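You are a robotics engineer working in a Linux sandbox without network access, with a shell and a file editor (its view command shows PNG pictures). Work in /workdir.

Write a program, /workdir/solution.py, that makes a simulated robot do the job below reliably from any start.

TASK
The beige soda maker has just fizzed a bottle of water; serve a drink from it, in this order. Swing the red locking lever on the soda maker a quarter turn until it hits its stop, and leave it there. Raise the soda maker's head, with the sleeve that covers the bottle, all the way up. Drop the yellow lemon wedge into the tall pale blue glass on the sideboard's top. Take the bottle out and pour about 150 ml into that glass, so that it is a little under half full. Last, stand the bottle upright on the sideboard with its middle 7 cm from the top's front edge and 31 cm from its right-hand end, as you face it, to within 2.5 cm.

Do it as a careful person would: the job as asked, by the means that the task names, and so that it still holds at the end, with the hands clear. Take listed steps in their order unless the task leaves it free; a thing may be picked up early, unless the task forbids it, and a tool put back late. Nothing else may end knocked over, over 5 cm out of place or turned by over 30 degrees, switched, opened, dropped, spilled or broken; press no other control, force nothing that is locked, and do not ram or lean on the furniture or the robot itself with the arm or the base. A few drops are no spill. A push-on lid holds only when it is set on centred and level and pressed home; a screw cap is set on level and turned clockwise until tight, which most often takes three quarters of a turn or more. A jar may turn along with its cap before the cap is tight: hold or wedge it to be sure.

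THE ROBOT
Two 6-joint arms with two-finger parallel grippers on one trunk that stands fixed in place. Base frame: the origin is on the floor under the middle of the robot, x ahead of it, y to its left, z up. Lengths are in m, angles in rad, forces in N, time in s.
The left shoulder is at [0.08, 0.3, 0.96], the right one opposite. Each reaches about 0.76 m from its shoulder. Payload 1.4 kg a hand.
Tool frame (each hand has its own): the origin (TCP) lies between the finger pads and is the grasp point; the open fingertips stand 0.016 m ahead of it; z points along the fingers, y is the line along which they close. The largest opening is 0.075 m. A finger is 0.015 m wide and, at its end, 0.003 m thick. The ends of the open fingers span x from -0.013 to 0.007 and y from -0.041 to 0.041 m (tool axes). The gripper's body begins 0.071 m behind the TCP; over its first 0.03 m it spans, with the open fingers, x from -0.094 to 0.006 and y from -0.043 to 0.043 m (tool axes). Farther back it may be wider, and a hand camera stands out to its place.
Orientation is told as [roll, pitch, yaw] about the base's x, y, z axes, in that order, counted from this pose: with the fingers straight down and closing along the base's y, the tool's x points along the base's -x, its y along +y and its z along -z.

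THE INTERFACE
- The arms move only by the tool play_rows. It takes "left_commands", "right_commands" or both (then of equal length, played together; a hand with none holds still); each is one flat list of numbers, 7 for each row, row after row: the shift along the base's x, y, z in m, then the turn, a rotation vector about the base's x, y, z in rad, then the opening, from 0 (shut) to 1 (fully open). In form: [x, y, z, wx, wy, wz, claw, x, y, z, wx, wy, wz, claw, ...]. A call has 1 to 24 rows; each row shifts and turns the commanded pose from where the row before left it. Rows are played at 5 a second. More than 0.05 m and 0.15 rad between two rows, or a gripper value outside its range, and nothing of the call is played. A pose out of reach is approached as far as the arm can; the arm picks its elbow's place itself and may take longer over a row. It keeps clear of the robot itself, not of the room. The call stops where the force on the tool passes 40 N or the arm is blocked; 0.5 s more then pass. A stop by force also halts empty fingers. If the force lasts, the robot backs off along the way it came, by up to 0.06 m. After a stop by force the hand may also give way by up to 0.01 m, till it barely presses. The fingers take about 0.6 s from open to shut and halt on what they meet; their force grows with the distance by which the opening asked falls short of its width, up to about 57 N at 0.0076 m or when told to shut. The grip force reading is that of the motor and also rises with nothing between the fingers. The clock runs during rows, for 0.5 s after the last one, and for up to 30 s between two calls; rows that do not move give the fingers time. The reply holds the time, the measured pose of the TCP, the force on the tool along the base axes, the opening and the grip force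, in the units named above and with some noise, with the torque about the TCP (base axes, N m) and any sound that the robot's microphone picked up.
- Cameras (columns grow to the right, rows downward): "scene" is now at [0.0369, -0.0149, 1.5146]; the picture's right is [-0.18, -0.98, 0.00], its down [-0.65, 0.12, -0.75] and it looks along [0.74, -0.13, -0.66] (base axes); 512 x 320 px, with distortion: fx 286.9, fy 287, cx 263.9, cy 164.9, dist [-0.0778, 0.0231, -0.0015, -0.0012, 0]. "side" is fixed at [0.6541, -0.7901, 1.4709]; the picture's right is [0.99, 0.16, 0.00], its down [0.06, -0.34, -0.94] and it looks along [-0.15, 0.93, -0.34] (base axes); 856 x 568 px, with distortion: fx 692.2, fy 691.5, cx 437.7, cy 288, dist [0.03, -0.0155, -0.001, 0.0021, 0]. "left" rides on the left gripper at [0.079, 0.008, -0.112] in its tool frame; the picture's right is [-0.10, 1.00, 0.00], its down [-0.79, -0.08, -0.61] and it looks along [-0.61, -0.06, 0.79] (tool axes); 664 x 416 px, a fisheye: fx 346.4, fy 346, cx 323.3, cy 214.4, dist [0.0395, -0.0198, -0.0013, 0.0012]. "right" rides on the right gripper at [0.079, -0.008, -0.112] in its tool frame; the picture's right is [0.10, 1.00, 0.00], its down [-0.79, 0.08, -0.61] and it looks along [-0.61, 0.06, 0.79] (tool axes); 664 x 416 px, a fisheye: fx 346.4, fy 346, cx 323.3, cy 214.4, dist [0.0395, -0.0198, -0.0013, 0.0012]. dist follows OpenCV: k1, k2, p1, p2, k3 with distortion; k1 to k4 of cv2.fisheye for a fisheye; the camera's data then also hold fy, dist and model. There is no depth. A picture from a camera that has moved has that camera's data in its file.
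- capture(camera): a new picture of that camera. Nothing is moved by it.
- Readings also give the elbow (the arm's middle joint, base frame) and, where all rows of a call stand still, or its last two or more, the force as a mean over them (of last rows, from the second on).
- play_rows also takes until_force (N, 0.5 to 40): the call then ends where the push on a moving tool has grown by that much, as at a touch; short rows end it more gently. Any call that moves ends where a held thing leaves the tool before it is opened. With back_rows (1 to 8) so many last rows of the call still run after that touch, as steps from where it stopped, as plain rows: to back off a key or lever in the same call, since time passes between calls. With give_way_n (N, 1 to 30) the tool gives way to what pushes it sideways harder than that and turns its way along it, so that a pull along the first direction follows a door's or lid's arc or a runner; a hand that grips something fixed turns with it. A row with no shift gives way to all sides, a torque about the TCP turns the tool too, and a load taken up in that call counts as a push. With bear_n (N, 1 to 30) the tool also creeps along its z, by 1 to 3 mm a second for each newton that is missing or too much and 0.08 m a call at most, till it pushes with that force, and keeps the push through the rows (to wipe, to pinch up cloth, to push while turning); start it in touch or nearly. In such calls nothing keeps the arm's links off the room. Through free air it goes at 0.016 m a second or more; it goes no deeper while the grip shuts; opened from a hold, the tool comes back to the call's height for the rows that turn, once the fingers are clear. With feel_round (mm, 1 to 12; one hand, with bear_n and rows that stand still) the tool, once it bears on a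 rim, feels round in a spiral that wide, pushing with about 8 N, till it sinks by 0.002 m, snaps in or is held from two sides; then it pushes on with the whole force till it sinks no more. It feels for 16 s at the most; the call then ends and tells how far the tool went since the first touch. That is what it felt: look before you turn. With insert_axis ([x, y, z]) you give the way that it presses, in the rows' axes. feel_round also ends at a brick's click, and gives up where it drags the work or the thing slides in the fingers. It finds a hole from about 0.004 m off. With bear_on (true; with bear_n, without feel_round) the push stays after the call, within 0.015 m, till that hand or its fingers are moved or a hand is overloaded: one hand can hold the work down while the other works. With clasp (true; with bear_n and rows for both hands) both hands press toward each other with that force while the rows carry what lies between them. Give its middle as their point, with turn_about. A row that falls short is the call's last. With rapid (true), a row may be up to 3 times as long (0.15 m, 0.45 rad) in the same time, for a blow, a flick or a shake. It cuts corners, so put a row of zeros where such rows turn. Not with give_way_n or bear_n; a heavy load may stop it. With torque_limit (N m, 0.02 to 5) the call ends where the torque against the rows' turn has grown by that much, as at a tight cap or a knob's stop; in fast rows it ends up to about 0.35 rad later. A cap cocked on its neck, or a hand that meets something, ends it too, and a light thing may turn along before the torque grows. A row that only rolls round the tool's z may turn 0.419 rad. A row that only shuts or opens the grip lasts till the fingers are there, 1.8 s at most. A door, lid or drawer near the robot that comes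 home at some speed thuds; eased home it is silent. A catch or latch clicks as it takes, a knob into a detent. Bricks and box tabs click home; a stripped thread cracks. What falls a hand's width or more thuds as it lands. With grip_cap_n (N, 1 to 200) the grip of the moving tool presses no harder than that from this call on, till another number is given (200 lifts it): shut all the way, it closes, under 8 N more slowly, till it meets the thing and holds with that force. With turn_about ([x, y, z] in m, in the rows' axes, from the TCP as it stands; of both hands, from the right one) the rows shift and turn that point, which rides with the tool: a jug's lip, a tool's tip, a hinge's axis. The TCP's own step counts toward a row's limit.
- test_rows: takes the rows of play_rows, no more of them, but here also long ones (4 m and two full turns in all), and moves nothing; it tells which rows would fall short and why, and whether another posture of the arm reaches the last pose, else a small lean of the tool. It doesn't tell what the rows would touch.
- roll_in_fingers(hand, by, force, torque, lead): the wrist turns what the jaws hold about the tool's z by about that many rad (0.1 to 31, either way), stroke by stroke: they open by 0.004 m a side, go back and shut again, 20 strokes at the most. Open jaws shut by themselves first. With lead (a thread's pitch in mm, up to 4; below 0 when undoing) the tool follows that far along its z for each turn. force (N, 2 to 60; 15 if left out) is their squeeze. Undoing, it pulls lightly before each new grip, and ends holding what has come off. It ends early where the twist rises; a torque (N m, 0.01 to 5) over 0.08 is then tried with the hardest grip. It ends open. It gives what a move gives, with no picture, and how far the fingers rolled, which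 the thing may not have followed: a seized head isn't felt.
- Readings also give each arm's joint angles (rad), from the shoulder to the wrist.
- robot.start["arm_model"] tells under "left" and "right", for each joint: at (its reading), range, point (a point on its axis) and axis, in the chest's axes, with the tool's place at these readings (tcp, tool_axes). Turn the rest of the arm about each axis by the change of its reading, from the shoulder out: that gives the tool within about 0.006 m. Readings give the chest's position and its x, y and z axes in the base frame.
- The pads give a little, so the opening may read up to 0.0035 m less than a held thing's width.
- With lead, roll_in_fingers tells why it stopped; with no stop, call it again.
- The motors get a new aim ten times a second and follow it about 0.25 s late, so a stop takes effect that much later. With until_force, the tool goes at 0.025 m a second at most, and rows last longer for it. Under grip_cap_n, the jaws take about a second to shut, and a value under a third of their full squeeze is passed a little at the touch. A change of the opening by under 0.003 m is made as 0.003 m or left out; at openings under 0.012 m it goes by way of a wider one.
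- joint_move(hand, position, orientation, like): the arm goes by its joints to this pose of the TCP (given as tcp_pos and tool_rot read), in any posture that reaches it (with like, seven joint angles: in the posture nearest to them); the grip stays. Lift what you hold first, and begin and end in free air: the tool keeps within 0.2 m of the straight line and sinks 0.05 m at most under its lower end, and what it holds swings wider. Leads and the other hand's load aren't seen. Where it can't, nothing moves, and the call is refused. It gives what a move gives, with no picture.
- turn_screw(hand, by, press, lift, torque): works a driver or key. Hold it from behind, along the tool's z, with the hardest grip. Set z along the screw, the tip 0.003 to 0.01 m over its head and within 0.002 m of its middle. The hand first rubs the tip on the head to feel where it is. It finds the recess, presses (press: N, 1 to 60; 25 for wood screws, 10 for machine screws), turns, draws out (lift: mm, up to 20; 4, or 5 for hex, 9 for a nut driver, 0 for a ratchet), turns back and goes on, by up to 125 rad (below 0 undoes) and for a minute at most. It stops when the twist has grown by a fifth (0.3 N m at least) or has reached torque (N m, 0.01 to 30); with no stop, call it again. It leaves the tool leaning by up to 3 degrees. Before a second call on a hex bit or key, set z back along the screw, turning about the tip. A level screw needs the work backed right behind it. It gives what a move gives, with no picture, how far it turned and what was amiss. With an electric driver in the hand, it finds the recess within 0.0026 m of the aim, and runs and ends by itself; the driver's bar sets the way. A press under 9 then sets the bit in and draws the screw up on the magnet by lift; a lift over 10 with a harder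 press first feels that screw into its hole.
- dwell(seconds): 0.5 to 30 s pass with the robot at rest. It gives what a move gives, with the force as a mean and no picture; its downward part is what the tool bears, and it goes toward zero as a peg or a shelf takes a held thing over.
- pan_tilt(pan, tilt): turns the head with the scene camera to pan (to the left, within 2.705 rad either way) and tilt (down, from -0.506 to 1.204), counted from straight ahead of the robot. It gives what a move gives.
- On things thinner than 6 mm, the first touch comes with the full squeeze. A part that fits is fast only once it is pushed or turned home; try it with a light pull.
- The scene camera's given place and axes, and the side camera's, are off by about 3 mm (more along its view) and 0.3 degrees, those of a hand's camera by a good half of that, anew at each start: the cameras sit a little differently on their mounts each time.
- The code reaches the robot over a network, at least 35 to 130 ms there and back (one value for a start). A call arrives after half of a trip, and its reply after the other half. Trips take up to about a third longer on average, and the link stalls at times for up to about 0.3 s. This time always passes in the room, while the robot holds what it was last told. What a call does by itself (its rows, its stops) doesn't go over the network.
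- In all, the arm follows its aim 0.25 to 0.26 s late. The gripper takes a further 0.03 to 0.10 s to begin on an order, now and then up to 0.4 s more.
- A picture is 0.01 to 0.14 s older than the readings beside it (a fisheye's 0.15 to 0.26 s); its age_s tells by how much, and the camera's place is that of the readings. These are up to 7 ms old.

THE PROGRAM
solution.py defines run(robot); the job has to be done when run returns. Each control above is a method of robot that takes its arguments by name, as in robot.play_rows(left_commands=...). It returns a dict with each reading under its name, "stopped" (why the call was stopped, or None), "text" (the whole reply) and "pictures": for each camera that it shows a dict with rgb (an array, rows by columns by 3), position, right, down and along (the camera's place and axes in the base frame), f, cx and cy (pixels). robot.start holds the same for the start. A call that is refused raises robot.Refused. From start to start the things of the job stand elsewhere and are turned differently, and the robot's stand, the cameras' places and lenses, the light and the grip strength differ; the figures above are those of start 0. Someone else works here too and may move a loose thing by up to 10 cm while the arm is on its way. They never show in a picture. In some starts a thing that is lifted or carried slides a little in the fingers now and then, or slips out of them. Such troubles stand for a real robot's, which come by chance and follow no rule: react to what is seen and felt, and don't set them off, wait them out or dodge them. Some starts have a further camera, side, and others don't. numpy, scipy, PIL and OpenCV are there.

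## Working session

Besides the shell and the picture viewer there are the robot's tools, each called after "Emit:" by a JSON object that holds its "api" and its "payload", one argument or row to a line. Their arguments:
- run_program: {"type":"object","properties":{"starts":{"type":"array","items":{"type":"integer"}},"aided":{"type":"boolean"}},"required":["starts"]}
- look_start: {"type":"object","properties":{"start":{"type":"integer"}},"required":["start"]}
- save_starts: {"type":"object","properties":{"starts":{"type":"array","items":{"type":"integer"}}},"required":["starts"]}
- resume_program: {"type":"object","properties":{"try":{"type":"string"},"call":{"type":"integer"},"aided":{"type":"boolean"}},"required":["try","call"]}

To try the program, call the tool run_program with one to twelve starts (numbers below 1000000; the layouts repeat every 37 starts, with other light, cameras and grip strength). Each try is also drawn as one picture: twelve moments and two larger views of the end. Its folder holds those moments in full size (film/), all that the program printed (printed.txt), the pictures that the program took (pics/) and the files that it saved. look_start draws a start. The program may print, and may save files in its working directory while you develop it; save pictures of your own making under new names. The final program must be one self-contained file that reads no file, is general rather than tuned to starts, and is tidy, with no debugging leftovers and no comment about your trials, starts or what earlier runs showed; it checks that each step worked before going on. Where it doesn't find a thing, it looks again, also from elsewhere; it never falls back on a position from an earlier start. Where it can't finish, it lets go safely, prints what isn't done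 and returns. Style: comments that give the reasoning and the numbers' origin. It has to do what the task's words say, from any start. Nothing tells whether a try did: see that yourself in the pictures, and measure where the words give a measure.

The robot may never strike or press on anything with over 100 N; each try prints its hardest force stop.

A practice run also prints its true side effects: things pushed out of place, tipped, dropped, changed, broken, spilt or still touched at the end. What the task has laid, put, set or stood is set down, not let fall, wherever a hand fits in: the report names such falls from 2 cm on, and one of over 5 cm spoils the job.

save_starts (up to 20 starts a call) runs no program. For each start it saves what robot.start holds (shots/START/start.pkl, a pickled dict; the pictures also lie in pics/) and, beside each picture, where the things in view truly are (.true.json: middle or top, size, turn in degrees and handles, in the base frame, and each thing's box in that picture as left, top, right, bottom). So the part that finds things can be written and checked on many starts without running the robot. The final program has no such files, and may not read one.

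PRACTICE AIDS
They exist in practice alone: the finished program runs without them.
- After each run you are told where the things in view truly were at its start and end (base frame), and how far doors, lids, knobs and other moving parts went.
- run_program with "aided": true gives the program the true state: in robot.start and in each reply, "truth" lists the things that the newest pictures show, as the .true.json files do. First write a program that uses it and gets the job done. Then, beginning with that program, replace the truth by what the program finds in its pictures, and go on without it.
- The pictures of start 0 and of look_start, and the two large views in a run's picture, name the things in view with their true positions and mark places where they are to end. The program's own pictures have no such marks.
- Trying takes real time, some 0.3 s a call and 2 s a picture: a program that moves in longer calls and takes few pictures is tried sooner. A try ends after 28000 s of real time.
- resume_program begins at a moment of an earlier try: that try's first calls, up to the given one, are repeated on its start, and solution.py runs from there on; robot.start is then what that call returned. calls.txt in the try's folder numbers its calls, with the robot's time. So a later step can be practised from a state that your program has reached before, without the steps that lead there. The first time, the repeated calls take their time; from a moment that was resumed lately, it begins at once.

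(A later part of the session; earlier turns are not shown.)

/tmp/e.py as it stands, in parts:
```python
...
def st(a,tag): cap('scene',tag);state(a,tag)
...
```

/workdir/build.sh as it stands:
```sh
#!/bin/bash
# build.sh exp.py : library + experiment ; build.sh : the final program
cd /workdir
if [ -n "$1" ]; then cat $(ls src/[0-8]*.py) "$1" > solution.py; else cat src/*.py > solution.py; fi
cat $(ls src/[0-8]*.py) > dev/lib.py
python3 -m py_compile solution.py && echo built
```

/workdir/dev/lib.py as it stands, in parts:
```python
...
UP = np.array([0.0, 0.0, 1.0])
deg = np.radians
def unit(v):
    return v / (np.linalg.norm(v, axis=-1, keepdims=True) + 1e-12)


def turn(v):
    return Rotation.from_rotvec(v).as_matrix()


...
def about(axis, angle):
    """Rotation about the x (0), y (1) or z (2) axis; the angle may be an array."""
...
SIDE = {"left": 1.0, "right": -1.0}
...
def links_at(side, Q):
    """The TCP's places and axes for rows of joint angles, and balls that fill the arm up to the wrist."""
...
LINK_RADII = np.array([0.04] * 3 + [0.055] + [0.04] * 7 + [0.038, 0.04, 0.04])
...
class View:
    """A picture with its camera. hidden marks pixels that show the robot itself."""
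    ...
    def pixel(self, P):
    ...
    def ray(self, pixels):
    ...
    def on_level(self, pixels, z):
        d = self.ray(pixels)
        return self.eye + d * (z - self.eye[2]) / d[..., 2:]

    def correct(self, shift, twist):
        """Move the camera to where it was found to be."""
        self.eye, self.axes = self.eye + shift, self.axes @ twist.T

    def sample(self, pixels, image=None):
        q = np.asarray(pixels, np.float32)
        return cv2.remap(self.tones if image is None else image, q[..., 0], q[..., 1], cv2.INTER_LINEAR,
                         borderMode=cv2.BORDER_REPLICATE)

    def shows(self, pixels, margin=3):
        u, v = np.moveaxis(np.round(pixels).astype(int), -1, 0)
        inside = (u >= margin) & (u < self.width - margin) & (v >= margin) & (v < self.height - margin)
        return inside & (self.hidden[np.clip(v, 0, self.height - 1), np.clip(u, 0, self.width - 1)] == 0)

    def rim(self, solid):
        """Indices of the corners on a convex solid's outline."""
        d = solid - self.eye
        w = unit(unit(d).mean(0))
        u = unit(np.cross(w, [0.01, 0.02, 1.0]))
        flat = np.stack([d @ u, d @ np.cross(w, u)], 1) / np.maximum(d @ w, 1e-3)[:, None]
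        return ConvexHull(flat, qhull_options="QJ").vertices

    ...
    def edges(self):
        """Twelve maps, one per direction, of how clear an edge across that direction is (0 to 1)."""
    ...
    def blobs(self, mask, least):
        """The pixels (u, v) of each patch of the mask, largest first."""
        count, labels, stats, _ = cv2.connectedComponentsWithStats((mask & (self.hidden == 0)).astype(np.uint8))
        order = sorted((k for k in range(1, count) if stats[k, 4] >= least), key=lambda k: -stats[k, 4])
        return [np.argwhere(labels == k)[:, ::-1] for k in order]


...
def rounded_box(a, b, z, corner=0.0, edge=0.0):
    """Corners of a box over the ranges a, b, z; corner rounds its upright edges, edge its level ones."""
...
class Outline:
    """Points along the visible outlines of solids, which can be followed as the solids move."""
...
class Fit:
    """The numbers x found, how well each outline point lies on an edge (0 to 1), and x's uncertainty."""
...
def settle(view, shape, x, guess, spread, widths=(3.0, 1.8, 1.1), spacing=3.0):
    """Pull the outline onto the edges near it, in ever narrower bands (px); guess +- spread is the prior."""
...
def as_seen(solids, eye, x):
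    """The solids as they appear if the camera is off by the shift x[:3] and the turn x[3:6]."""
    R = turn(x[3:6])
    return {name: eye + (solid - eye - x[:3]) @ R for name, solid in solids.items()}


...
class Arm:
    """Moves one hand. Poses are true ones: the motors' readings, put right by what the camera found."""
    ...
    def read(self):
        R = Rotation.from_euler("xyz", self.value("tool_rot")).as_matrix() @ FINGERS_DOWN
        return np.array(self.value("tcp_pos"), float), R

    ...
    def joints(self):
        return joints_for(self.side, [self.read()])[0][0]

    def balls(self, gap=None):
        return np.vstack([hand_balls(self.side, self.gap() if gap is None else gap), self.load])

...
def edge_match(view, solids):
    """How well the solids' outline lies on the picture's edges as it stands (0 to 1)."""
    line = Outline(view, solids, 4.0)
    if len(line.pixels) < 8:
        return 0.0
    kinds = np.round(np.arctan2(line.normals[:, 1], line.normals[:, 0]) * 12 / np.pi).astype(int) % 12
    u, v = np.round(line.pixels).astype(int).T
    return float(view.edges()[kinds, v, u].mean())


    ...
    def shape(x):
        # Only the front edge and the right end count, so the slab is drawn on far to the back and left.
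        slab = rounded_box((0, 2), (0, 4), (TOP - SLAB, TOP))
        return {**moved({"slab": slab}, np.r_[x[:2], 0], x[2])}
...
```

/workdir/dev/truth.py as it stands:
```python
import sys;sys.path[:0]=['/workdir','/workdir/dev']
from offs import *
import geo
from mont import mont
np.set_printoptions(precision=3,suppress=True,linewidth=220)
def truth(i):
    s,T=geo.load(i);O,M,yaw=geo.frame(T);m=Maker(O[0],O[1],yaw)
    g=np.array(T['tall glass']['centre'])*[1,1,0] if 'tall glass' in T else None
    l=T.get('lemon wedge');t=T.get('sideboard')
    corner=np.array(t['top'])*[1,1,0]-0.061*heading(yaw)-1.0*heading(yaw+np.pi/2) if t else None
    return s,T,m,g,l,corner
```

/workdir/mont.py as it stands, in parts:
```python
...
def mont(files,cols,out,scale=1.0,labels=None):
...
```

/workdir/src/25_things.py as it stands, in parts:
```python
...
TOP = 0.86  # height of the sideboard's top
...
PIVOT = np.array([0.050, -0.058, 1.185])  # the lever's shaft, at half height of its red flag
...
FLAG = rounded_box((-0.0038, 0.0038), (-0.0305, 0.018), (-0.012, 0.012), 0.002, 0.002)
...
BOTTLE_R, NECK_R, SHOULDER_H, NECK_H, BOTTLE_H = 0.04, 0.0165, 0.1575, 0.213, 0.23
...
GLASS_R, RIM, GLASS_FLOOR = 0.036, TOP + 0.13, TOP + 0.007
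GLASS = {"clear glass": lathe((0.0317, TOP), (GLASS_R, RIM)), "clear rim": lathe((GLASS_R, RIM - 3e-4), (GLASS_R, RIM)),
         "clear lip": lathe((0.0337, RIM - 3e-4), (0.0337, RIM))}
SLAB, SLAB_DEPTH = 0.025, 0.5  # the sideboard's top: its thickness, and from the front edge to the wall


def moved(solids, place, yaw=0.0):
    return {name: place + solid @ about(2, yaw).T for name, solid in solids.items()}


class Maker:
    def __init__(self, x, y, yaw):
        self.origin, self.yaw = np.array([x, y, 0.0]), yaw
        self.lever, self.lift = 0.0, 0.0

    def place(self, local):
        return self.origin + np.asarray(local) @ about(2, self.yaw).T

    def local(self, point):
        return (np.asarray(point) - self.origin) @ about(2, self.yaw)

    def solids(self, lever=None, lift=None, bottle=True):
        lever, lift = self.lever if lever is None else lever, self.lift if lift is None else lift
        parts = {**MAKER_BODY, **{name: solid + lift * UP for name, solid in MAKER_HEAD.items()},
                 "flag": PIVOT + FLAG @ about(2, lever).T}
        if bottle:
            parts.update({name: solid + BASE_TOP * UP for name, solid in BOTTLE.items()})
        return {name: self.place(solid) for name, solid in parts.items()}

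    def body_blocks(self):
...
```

View /workdir/v/a.png

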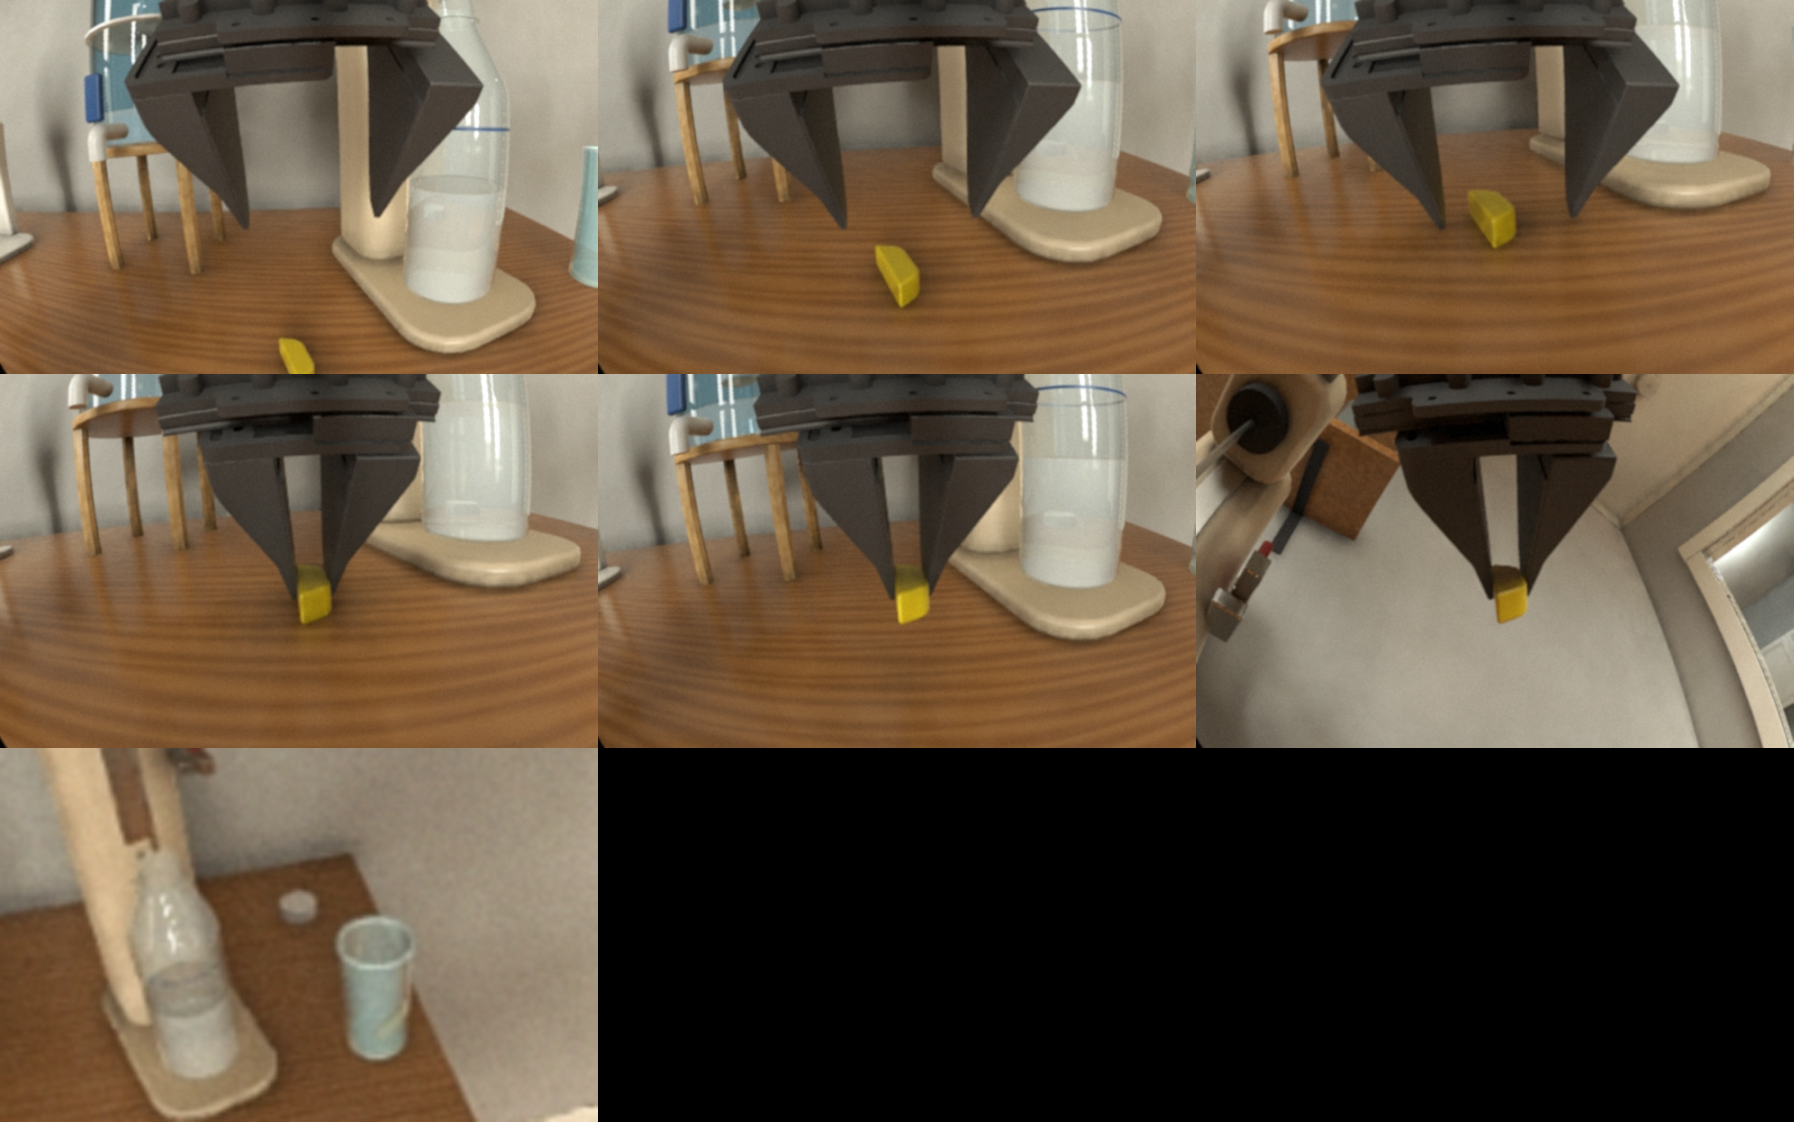

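```bash
cd /workdir && python3 - <<'E'
import re
s=open('src/25_things.py').read()
s=s.replace('''SLAB, SLAB_DEPTH = 0.025, 0.5  # the sideboard's top: its thickness, and from the front edge to the wall
''','''LEMON = rounded_box((-0.021, 0.021), (-0.006, 0.006), (TOP, TOP + 0.014), 0.0055)
LEMON_Z = TOP + 0.007
TOP_DEPTH = 0.5  # from the sideboard's front edge to the wall
''')
s=s.replace('''class Maker:
    def __init__(self, x, y, yaw):
        self.origin, self.yaw = np.array([x, y, 0.0]), yaw
        self.lever, self.lift = 0.0, 0.0

    def place(self, local):
        return self.origin + np.asarray(local) @ about(2, self.yaw).T

    def local(self, point):
        return (np.asarray(point) - self.origin) @ about(2, self.yaw)

''','''class Frame:
    """Where a thing stands and which way it faces."""

    def __init__(self, x, y, yaw=0.0):
        self.origin, self.yaw = np.array([x, y, 0.0]), yaw

    def place(self, local):
        return self.origin + np.asarray(local) @ about(2, self.yaw).T

    def local(self, point):
        return (np.asarray(point) - self.origin) @ about(2, self.yaw)


class Maker(Frame):
    def __init__(self, x, y, yaw, lever=0.0, lift=0.0):
        super().__init__(x, y, yaw)
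        self.lever, self.lift = lever, lift

''')
open('src/25_things.py','w').write(s)
E
cat > src/40_finding.py <<'E'
# ---------------------------------------------------------------- finding things

HEAD_CAMERA_ERROR = np.repeat([0.003, deg(0.3)], 3)  # as the robot's description gives it
# Outlines that fit score 0.6 to 0.85; laid over something else they score under 0.55.
GOOD_FIT = 0.56


def edge_match(view, solids):
    """How well the solids' outline lies on the picture's edges as it stands (0 to 1)."""
    line = Outline(view, solids, 4.0)
    if len(line.pixels) < 8:
        return 0.0
    kinds = np.round(np.arctan2(line.normals[:, 1], line.normals[:, 0]) * 12 / np.pi).astype(int) % 12
    u, v = np.round(line.pixels).astype(int).T
    return float(view.edges()[kinds, v, u].mean())


def is_red(view):
    """The flag's pixels. Wood has as much green as lies midway between its red and blue; the flag has far less."""
    return (view.tones[..., 2] < -0.4) & (view.tones[..., 1] > 1.2)


def is_yellow(view):
    """The lemon's pixels: they have far more green than wood has, and less blue."""
    return (view.tones[..., 2] > 0.38) & (view.tones[..., 1] > 1.5)


def find_maker(view):
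    """The maker and the camera's error, or None. The red flag tells about where it is, the outline the rest."""
    guesses = []
    for blob in view.blobs(is_red(view), 10)[:5]:
        flag = view.on_level(blob.mean(0), PIVOT[2])
        if np.hypot(*flag[:2]) < 1.2 and view.ray(blob.mean(0))[2] < 0:
            for yaw in np.arctan2(flag[1], flag[0]) + deg(np.arange(-80, 81, 8)):
                x = np.r_[(flag - about(2, yaw) @ (PIVOT + FLAG.mean(0)))[:2], yaw]
                guesses.append((edge_match(view, Maker(*x).solids()), np.r_[x, np.zeros(6)]))
    fits = [settle(view, lambda x: as_seen(Maker(*x[:3]).solids(), view.eye, x[3:]), guess, guess,
                   np.r_[0.02, 0.02, 0.15, HEAD_CAMERA_ERROR])
            for _, guess in sorted(guesses, key=lambda guess: -guess[0])[:3]]
    best = max(fits, key=lambda fit: fit.score, default=Fit(None))
    return (Maker(*best.x[:3]), best.x[3:]) if best.score > GOOD_FIT else None


def find_top(view, maker):
    """The top's front right corner, facing as the top does, or None. It lies where the wood's colour ends."""
    def tones_at(frame, a, b, z):
        pixels = view.pixel(frame.place(np.stack(np.broadcast_arrays(a[:, None], b, z), -1)))
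        return view.sample(pixels)[..., 1], view.shows(pixels)

    def first_end(tones, seen):
        """Along the first axis: the index at which the wood ends in most columns, and the share of these."""
        wood, both = np.abs(tones - colour) < 0.55, seen[:-4] & seen[4:]
        ends = (wood[:-4] & ~wood[4:] & both).sum(1) / (both.sum(1) + 15)
        near = np.nonzero((ends > 0.6 * ends.max()) & (np.abs(np.arange(len(ends)) - ends.argmax()) < 4))[0]
        return np.average(near, weights=ends[near]) + 2 if len(near) else 0, ends.max()

    tones, seen = tones_at(maker, np.arange(-0.17, -0.08, 0.01), np.arange(-0.15, 0.35, 0.01), TOP)
    if not seen.any():
        return None
    colour, step, fronts = np.median(tones[seen]), 0.003, []
    # The slab's front face is of the same wood, so that the colour ends at its lower edge.
    for turned in deg(np.arange(-30, 30.1, 1.0)):
        frame = Frame(*maker.origin[:2], maker.yaw + turned)
        k, share = first_end(*tones_at(frame, np.arange(-0.1, -0.5, -step), np.arange(-0.2, 0.6, 0.008), TOP - SLAB))
        fronts.append((share, turned, -0.1 - k * step))
    share, turned, front = np.transpose(fronts)
    weights = np.maximum(share - 0.8 * share.max(), 1e-9)
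    frame = Frame(*maker.origin[:2], maker.yaw + np.average(turned, weights=weights))
    front = np.average(front, weights=weights)
    tones, seen = tones_at(frame, front + np.arange(0.03, 0.47, 0.004), np.arange(-0.08, -0.8, -step), TOP)
    k, end_share = first_end(tones.T, seen.T)
    if min(share.max(), end_share) < 0.3:
        return None
    return Frame(*frame.place([front, -0.08 - k * step, 0])[:2], frame.yaw)


def find_glass(view, spots):
    """The glass's foot, sought at these spots, or None. It is bluer than whatever is seen on either side of it."""
    across = np.cross(UP, unit((spots - view.eye) * [1, 1, 0]))
    offsets = GLASS_R * np.array([-1.35, -0.55, 0, 0.55, 1.35])
    heights = TOP + np.arange(0.015, 0.13, 0.015)
    pixels = view.pixel(spots[:, None, None] + heights[:, None, None] * UP + offsets[:, None] * across[:, None, None])
    warmth = view.sample(pixels.reshape(len(spots), -1, 2))[..., 1].reshape(pixels.shape[:-1])
    step = np.clip(warmth[..., [0, 4]].min(-1) - warmth[..., 1:4].max(-1), -0.2, 0.3)
    bluer = (step * view.shows(pixels).all(-1)).mean(1)
    fits = [Fit(None)]
    while bluer.max() > 0.05 and len(fits) < 4:
        guess = spots[bluer.argmax(), :2]
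        bluer[np.linalg.norm(spots[:, :2] - guess, axis=1) < 0.04] = 0
        fits.append(settle(view, lambda x: moved(GLASS, np.r_[x, 0]), guess, guess, np.full(2, 0.02), spacing=2.0))
    best = max(fits, key=lambda fit: fit.score)
    return np.r_[best.x, 0] if best.score > GOOD_FIT else None


def find_lemon(view, may_lie_at):
    """The wedge as it lies on the top, or None: a yellow patch of its size, turned as the patch is drawn out."""
    def patch_of(frame):
        solid = frame.place(LEMON)
        m = cv2.moments(view.pixel(solid[view.rim(solid)]).astype(np.float32))
        return m["m00"], np.array([[m["m10"], m["m01"]], [m["mu20"] - m["mu02"], 2 * m["mu11"]]]) / m["m00"]

    for blob in view.blobs(is_yellow(view), 12):
        middle, spread = blob.mean(0), np.cov(blob.T)
        spot = view.on_level(middle, LEMON_Z)
        if view.ray(middle)[2] > -0.05 or not may_lie_at(spot):
            continue
        drawn_out = [spread[0, 0] - spread[1, 1], 2 * spread[0, 1]]
        frame = min((Frame(*spot[:2], yaw) for yaw in deg(np.arange(0, 180, 4))),
                    key=lambda frame: np.linalg.norm(patch_of(frame)[1][1] - drawn_out))
        area, (centre, _) = patch_of(frame)
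        if 0.45 < len(blob) / area < 2.2:
            return Frame(*(2 * spot - view.on_level(centre, LEMON_Z))[:2], frame.yaw)
    return None
E
sed -i 's/^TOP_DEPTH = 0.5 .*/SLAB, TOP_DEPTH = 0.02, 0.5  # the thickness of the sideboard'"'"'s top, and from its front edge to the wall/' src/25_things.py
./build.sh dev/exp_common.py
cat > dev/t_scene.py <<'E'
from truth import *
import time
def scene_view(s):
    v=View(s['pictures']['scene'])
    for k in SIDE:
        a=Arm(None,dict(s),k);P,R,links=links_at(k,a.joints());B=a.balls()
        C=np.vstack([np.c_[P[0]+B[:,:3]@R[0].T,B[:,3]],np.c_[links[0],LINK_RADII]])
        for *c,r in C:
            cv2.circle(v.hidden,tuple(int(x) for x in v.pixel(c)),int((r+0.015)*v.f/max((c-v.eye)@v.axes[2],0.1)),1,-1)
    return v
if __name__=='__main__':
  EE=[]
  for i in range(40):
    s,T,m,g,l,c=truth(i);v=scene_view(s);t=time.time();M,x=find_maker(v);v.correct(x[:3],turn(x[3:]));t1=time.time()
    top=find_top(v,M);t2=time.time()
    if top is None: print(i,'no top');continue
    a,b=np.meshgrid(np.arange(0.03,0.48,0.008),np.arange(0.03,0.9,0.008));S=top.place(np.stack([a,b,0*a],-1).reshape(-1,3))
    L=M.local(S);S=S[(L[:,1]<-0.085)|((L[:,0]<-0.09)&(L[:,1]<0.35))]
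    G=find_glass(v,S);t3=time.time()
    ok=lambda p:(0<top.local(p)[0]<0.5 and 0<top.local(p)[1] and M.local(p)[1]<0.42)
    Lm=find_lemon(v,ok);t4=time.time()
    E=lambda p,q:'-' if p is None or q is None else ((M.local(p)-m.local(q))[:2]*1000).round(0)
    if c is not None: EE.append(E(top.origin,c))
    print(i,(m.local(M.origin)[:2]*1000).round(0),round(np.degrees(M.yaw-m.yaw),1),'| top',E(top.origin,c),round(np.degrees(top.yaw-m.yaw),1),'| glass',E(G,g),'| lemon',E(Lm and Lm.origin,l and l['centre']),Lm and l and round((np.degrees(Lm.yaw)-l['yaw']+90)%180-90),np.diff([t,t1,t2,t3,t4]).round(1))
  print(np.mean(EE,0),np.std(EE,0))
E
cd dev && python3 t_scene.py
```

```text
built
0 [5. 1.] -0.0 | top [-2. -0.] -0.3 | glass [ 1. -0.] | lemon [-3. -0.] -3 [0.3 0.1 0.  0. ]
1 [2. 3.] -0.6 | top [  3. -10.] -0.4 | glass [ 0. -3.] | lemon [-1. -3.] 7 [0.5 0.1 0.  0. ]
2 [7. 0.] 0.3 | top - -0.1 | glass [-1. -0.] | lemon - None [0.3 0.1 0.  0. ]
3 [4. 0.] 0.2 | top - 0.0 | glass [ 0. -3.] | lemon - None [0.4 0.1 0.  0. ]
4 [2. 4.] 0.4 | top [-1. -1.] 0.2 | glass [ 2. -1.] | lemon [-3. -0.] -3 [0.4 0.1 0.  0. ]
5 [6. 1.] 0.2 | top - -0.3 | glass [ 3. -1.] | lemon [ 0. -2.] 4 [0.3 0.1 0.  0. ]
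6 [2. 2.] 0.3 | top [-1. -0.] -0.0 | glass [ 1. -1.] | lemon [ -5. -11.] 4 [0.3 0.1 0.  0. ]
7 [6. 4.] -0.2 | top [-3. -4.] -0.9 | glass [-1. -3.] | lemon [-2. -1.] 0 [0.3 0.1 0.  0. ]
8 [0. 2.] -0.9 | top [  3. -11.] -0.4 | glass [2. 1.] | lemon [-5.  0.] -3 [0.4 0.1 0.  0. ]
9 [6. 8.] 0.6 | top [-0.  0.] 0.5 | glass [-0. -1.] | lemon - None [0.4 0.1 0.  0. ]
10 [2. 7.] -0.3 | top [ 1. -6.] -0.0 | glass [-0. -3.] | lemon [-6.  1.] 2 [0.4 0.1 0.  0. ]
11 [ 7. -1.] 0.5 | top [-3. -1.] 0.2 | glass [-1. -3.] | lemon [-6. -2.] -4 [0.5 0.1 0.  0. ]
12 [4. 5.] -0.1 | top [-2. -7.] -0.6 | glass [ 1. -1.] | lemon [-2. -1.] 2 [0.4 0.1 0.  0. ]
13 [-1.  4.] 0.4 | top [-4.  2.] -0.1 | glass [-1. -0.] | lemon - None [0.3 0.1 0.  0. ]
14 [ 9. -5.] 0.3 | top [-5.  2.] -0.3 | glass [-1. -1.] | lemon [-0.  2.] 5 [0.3 0.1 0.  0. ]
15 [1. 6.] 0.1 | top - -0.0 | glass [ 2. -0.] | lemon [-1. -0.] 2 [0.3 0.1 0.  0. ]
16 [2. 0.] 0.4 | top - -0.1 | glass [-0. -1.] | lemon [-1. -2.] 0 [0.4 0.1 0.  0. ]
17 [ 7. -2.] 0.3 | top [-0.  1.] 0.1 | glass [ 1. -1.] | lemon [-1.  1.] 5 [0.3 0.1 0.  0. ]
18 [-0.  6.] -0.0 | top - 0.0 | glass [ 1. -2.] | lemon [-4. -0.] -4 [0.3 0.1 0.  0. ]
19 [-2.  1.] 0.3 | top - 0.0 | glass [ 3. -1.] | lemon [-1. -2.] -5 [0.3 0.1 0.  0. ]
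20 [1. 0.] 0.4 | top [-5.  1.] -0.1 | glass - | lemon - None [0.3 0.1 0.  0. ]
21 [3. 4.] -1.0 | top [  3. -12.] -0.6 | glass [ 2. -5.] | lemon [-8. -2.] 1 [0.4 0.1 0.  0. ]
22 [4. 7.] 0.5 | top [-0. -0.] 0.4 | glass [-1.  1.] | lemon [ 4. -2.] 8 [0.3 0.1 0.  0. ]
23 [ 6. -2.] -0.3 | top [ 2. -2.] 0.2 | glass [ 3. -2.] | lemon [-2. -0.] 1 [0.3 0.1 0.  0. ]
24 [6. 3.] -0.4 | top [ 4. -7.] -0.4 | glass [ 1. -4.] | lemon [-0. -3.] 0 [0.4 0.1 0.  0. ]
25 [1. 1.] -0.3 | top [-0. -6.] -0.4 | glass [ 2. -1.] | lemon [-2. -2.] 4 [0.4 0.1 0.  0. ]
26 [5. 4.] 0.6 | top - 0.2 | glass [-0. -1.] | lemon - None [0.3 0.1 0.  0. ]
27 [4. 7.] -0.4 | top [ 2. -4.] -0.0 | glass [ 2. -3.] | lemon [-3. -3.] 3 [0.3 0.1 0.  0. ]
28 [5. 3.] 0.3 | top - -0.1 | glass [ 1. -1.] | lemon [-0. -1.] 6 [0.3 0.1 0.  0. ]
29 [8. 2.] 0.0 | top - -0.3 | glass [-1. -2.] | lemon - None [0.3 0.1 0.  0. ]
30 [3. 2.] 0.3 | top [-2.  4.] -0.2 | glass [-1.  1.] | lemon [-2. -0.] 4 [0.3 0.1 0.  0. ]
31 [8. 2.] 0.3 | top [-4.  4.] -0.2 | glass [ 0. -1.] | lemon [-5. -1.] -2 [0.3 0.1 0.  0. ]
32 [ 2. -3.] -0.2 | top [-1.  1.] -0.4 | glass - | lemon [-4. -1.] -3 [0.3 0.1 0.  0. ]
33 [ 5. 10.] -0.9 | top [  8. -16.] 0.5 | glass [ 3. -3.] | lemon [-7. -1.] -3 [0.4 0.1 0.  0. ]
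34 [-3.  2.] -0.6 | top [  3. -12.] -0.1 | glass [ 2. -4.] | lemon [-6. -1.] -3 [0.4 0.1 0.  0. ]
35 [0. 7.] -0.8 | top [ 5. -9.] -0.5 | glass [ 3. -3.] | lemon [-2. -4.] -1 [0.4 0.1 0.  0. ]
36 [5. 2.] -0.2 | top [ 1. -1.] 0.0 | glass [ 2. -2.] | lemon - None [0.3 0.1 0.  0. ]
37 [8. 2.] 0.2 | top [-3. -0.] -0.2 | glass [ 1. -1.] | lemon [-2. -1.] -3 [0.3 0.1 0.  0. ]
38 [3. 2.] -0.2 | top [ 0. -7.] -0.6 | glass [ 0. -3.] | lemon [-1. -3.] 11 [0.4 0.1 0.  0. ]
39 [2. 6.] 0.6 | top - 0.3 | glass [-1. -1.] | lemon - None [0.3 0.1 0.  0. ]
[-0.034 -3.483] [3.079 5.237]
```

```bash
cd /workdir/dev && cat > t_fill.py <<'E'
from t_scene import *
from scipy.ndimage import gaussian_filter1d as gf
H=np.arange(0.885,1.04,0.001);psi=np.radians(np.arange(-180,180,4))
ims=[]
for i in range(40):
    s,T,m,g,l,c=truth(i);v=scene_view(s);M,x=find_maker(v);v.correct(x[:3],turn(x[3:]))
    d=v.eye-M.origin;b=np.arctan2(d[1],d[0]);r=0.039
    P=M.origin+np.stack([r*np.cos(b+psi)+0*H[:,None],r*np.sin(b+psi)+0*H[:,None],H[:,None]+0*psi],-1)
    t=v.sample(v.pixel(P));near=np.abs(psi)<deg(55)
    L=t[:,near,0];st=np.clip(L[:-8]-L[8:],-0.1,0.1).mean(1);k=np.argsort(-st)
    k2=[j for j in k if abs(j-k[0])>10][0]
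    p=[j for j in range(1,len(st)-1) if st[j]>0.7*st.max() and abs(j-k[0])<10]
    print(i,round(np.mean(H[np.array(p)+4]),3),round(st[k[0]],3),'|',round(H[k2+4],3),round(st[k2],3), 'start hands',np.round(s['left_tcp_pos'],2),np.round(s['right_tcp_pos'],2))
    q=v.pixel(M.origin+0.98*UP).astype(int);ims.append(cv2.resize(v.rgb[q[1]-45:q[1]+45,q[0]-25:q[0]+25,::-1],None,fx=3,fy=3,interpolation=cv2.INTER_CUBIC))
mont(ims[:36],12,'/workdir/v/a.png',1)
# pour model
z=np.arange(0.004,0.23,0.001);x=np.arange(-0.04,0.04,0.0005)
for wall,rn in((0.001,0.0145),(0.0015,0.013)):
  r=np.interp(z,[0,SHOULDER_H,NECK_H,0.23],[0.04-wall,0.04-wall,rn,rn]);w=2*np.sqrt(np.maximum(r[:,None]**2-x**2,0))*0.001*0.0005*1e6
  print([(th,round(w[(z[:,None]-0.23)*np.cos(deg(th))-(x-rn)*np.sin(deg(th))<0].sum())) for th in(0,60,65,70,75,78,80,82,84,85,86,88,89,90,92)])
E
python3 t_fill.py
```

```text
0 0.96 0.1 | 0.998 0.033 start hands [0.4  0.3  0.88] [ 0.4  -0.3   0.88]
1 0.958 0.092 | 0.998 0.073 start hands [0.4  0.3  0.89] [ 0.4  -0.3   0.88]
2 0.959 0.099 | 0.998 0.043 start hands [0.4  0.3  0.89] [ 0.4  -0.3   0.88]
3 0.96 0.096 | 0.918 0.054 start hands [0.4  0.3  0.88] [ 0.4  -0.3   0.88]
4 0.96 0.098 | 0.921 0.066 start hands [0.4  0.3  0.88] [ 0.4  -0.3   0.88]
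5 0.962 0.098 | 0.922 0.063 start hands [0.4  0.3  0.89] [ 0.4  -0.3   0.88]
6 0.96 0.099 | 0.998 0.039 start hands [0.4  0.3  0.89] [ 0.4  -0.3   0.88]
7 0.958 0.09 | 0.921 0.048 start hands [0.4  0.3  0.89] [ 0.4  -0.3   0.89]
8 0.959 0.081 | 0.996 0.04 start hands [0.4  0.3  0.88] [ 0.4  -0.3   0.88]
9 0.959 0.097 | 0.917 0.03 start hands [0.4  0.3  0.89] [ 0.4  -0.3   0.88]
10 0.959 0.1 | 0.997 0.053 start hands [0.4  0.3  0.89] [ 0.38 -0.41  0.89]
11 0.959 0.099 | 0.916 0.033 start hands [0.4  0.3  0.89] [ 0.4  -0.3   0.88]
12 0.957 0.095 | 0.996 0.052 start hands [0.4  0.3  0.89] [ 0.4  -0.3   0.89]
13 0.96 0.1 | 0.92 0.056 start hands [0.4  0.3  0.88] [ 0.4  -0.3   0.88]
14 0.959 0.1 | 0.914 0.04 start hands [0.4  0.3  0.89] [ 0.4  -0.3   0.88]
15 0.961 0.094 | 0.921 0.028 start hands [0.4  0.3  0.89] [ 0.4  -0.3   0.88]
16 0.96 0.1 | 0.919 0.043 start hands [0.4  0.3  0.88] [ 0.4  -0.3   0.88]
17 0.96 0.099 | 0.922 0.046 start hands [0.4  0.3  0.88] [ 0.4  -0.3   0.88]
18 0.96 0.1 | 0.919 0.047 start hands [0.4  0.3  0.89] [ 0.4  -0.3   0.88]
19 0.96 0.097 | 0.921 0.042 start hands [0.4  0.3  0.89] [ 0.4  -0.3   0.88]
20 0.975 0.066 | 1.006 0.059 start hands [0.4  0.3  0.89] [ 0.4  -0.3   0.89]
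21 0.957 0.083 | 0.921 0.038 start hands [0.4  0.3  0.89] [ 0.4  -0.3   0.88]
22 0.96 0.1 | 0.92 0.048 start hands [0.4  0.3  0.89] [ 0.4  -0.3   0.88]
23 0.96 0.097 | 0.92 0.035 start hands [0.4  0.3  0.89] [ 0.4  -0.3   0.88]
24 0.959 0.092 | 0.921 0.056 start hands [0.4  0.3  0.88] [ 0.39 -0.3   0.88]
25 0.96 0.096 | 0.997 0.056 start hands [0.4  0.3  0.89] [ 0.5  -0.3   0.89]
26 0.96 0.1 | 0.997 0.037 start hands [0.39 0.3  0.89] [ 0.4  -0.3   0.88]
27 0.96 0.098 | 0.918 0.051 start hands [0.4  0.3  0.88] [ 0.4  -0.3   0.88]
28 0.96 0.1 | 0.92 0.044 start hands [0.4  0.3  0.89] [ 0.4  -0.3   0.88]
29 0.959 0.1 | 0.918 0.039 start hands [0.4  0.3  0.88] [ 0.4  -0.3   0.88]
30 0.96 0.098 | 0.918 0.035 start hands [0.4  0.3  0.89] [ 0.4  -0.3   0.89]
31 0.96 0.1 | 0.997 0.045 start hands [0.4  0.3  0.89] [ 0.4  -0.3   0.88]
32 0.96 0.096 | 0.92 0.04 start hands [0.39 0.3  0.89] [ 0.4  -0.3   0.88]
33 0.957 0.091 | 0.997 0.045 start hands [0.4  0.3  0.88] [ 0.4  -0.3   0.88]
34 0.957 0.094 | 0.998 0.056 start hands [0.4  0.3  0.88] [ 0.4  -0.3   0.88]
35 0.959 0.088 | 0.997 0.053 start hands [0.4  0.3  0.88] [ 0.4  -0.3   0.88]
36 0.96 0.098 | 0.919 0.041 start hands [0.4  0.3  0.89] [ 0.4  -0.3   0.88]
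37 0.96 0.1 | 0.998 0.065 start hands [0.4  0.3  0.88] [ 0.4  -0.3   0.88]
38 0.957 0.091 | 0.922 0.036 start hands [0.4  0.3  0.89] [ 0.4  -0.3   0.88]
39 0.96 0.1 | 0.998 0.045 start hands [0.4  0.3  0.89] [ 0.4  -0.3   0.88]
[(0, 880), (60, 838), (65, 811), (70, 767), (75, 692), (78, 616), (80, 555), (82, 489), (84, 422), (85, 388), (86, 355), (88, 288), (89, 256), (90, 227), (92, 164)]
[(0, 851), (60, 819), (65, 795), (70, 756), (75, 688), (78, 620), (80, 561), (82, 497), (84, 431), (85, 398), (86, 364), (88, 298), (89, 266), (90, 238), (92, 174)]
```

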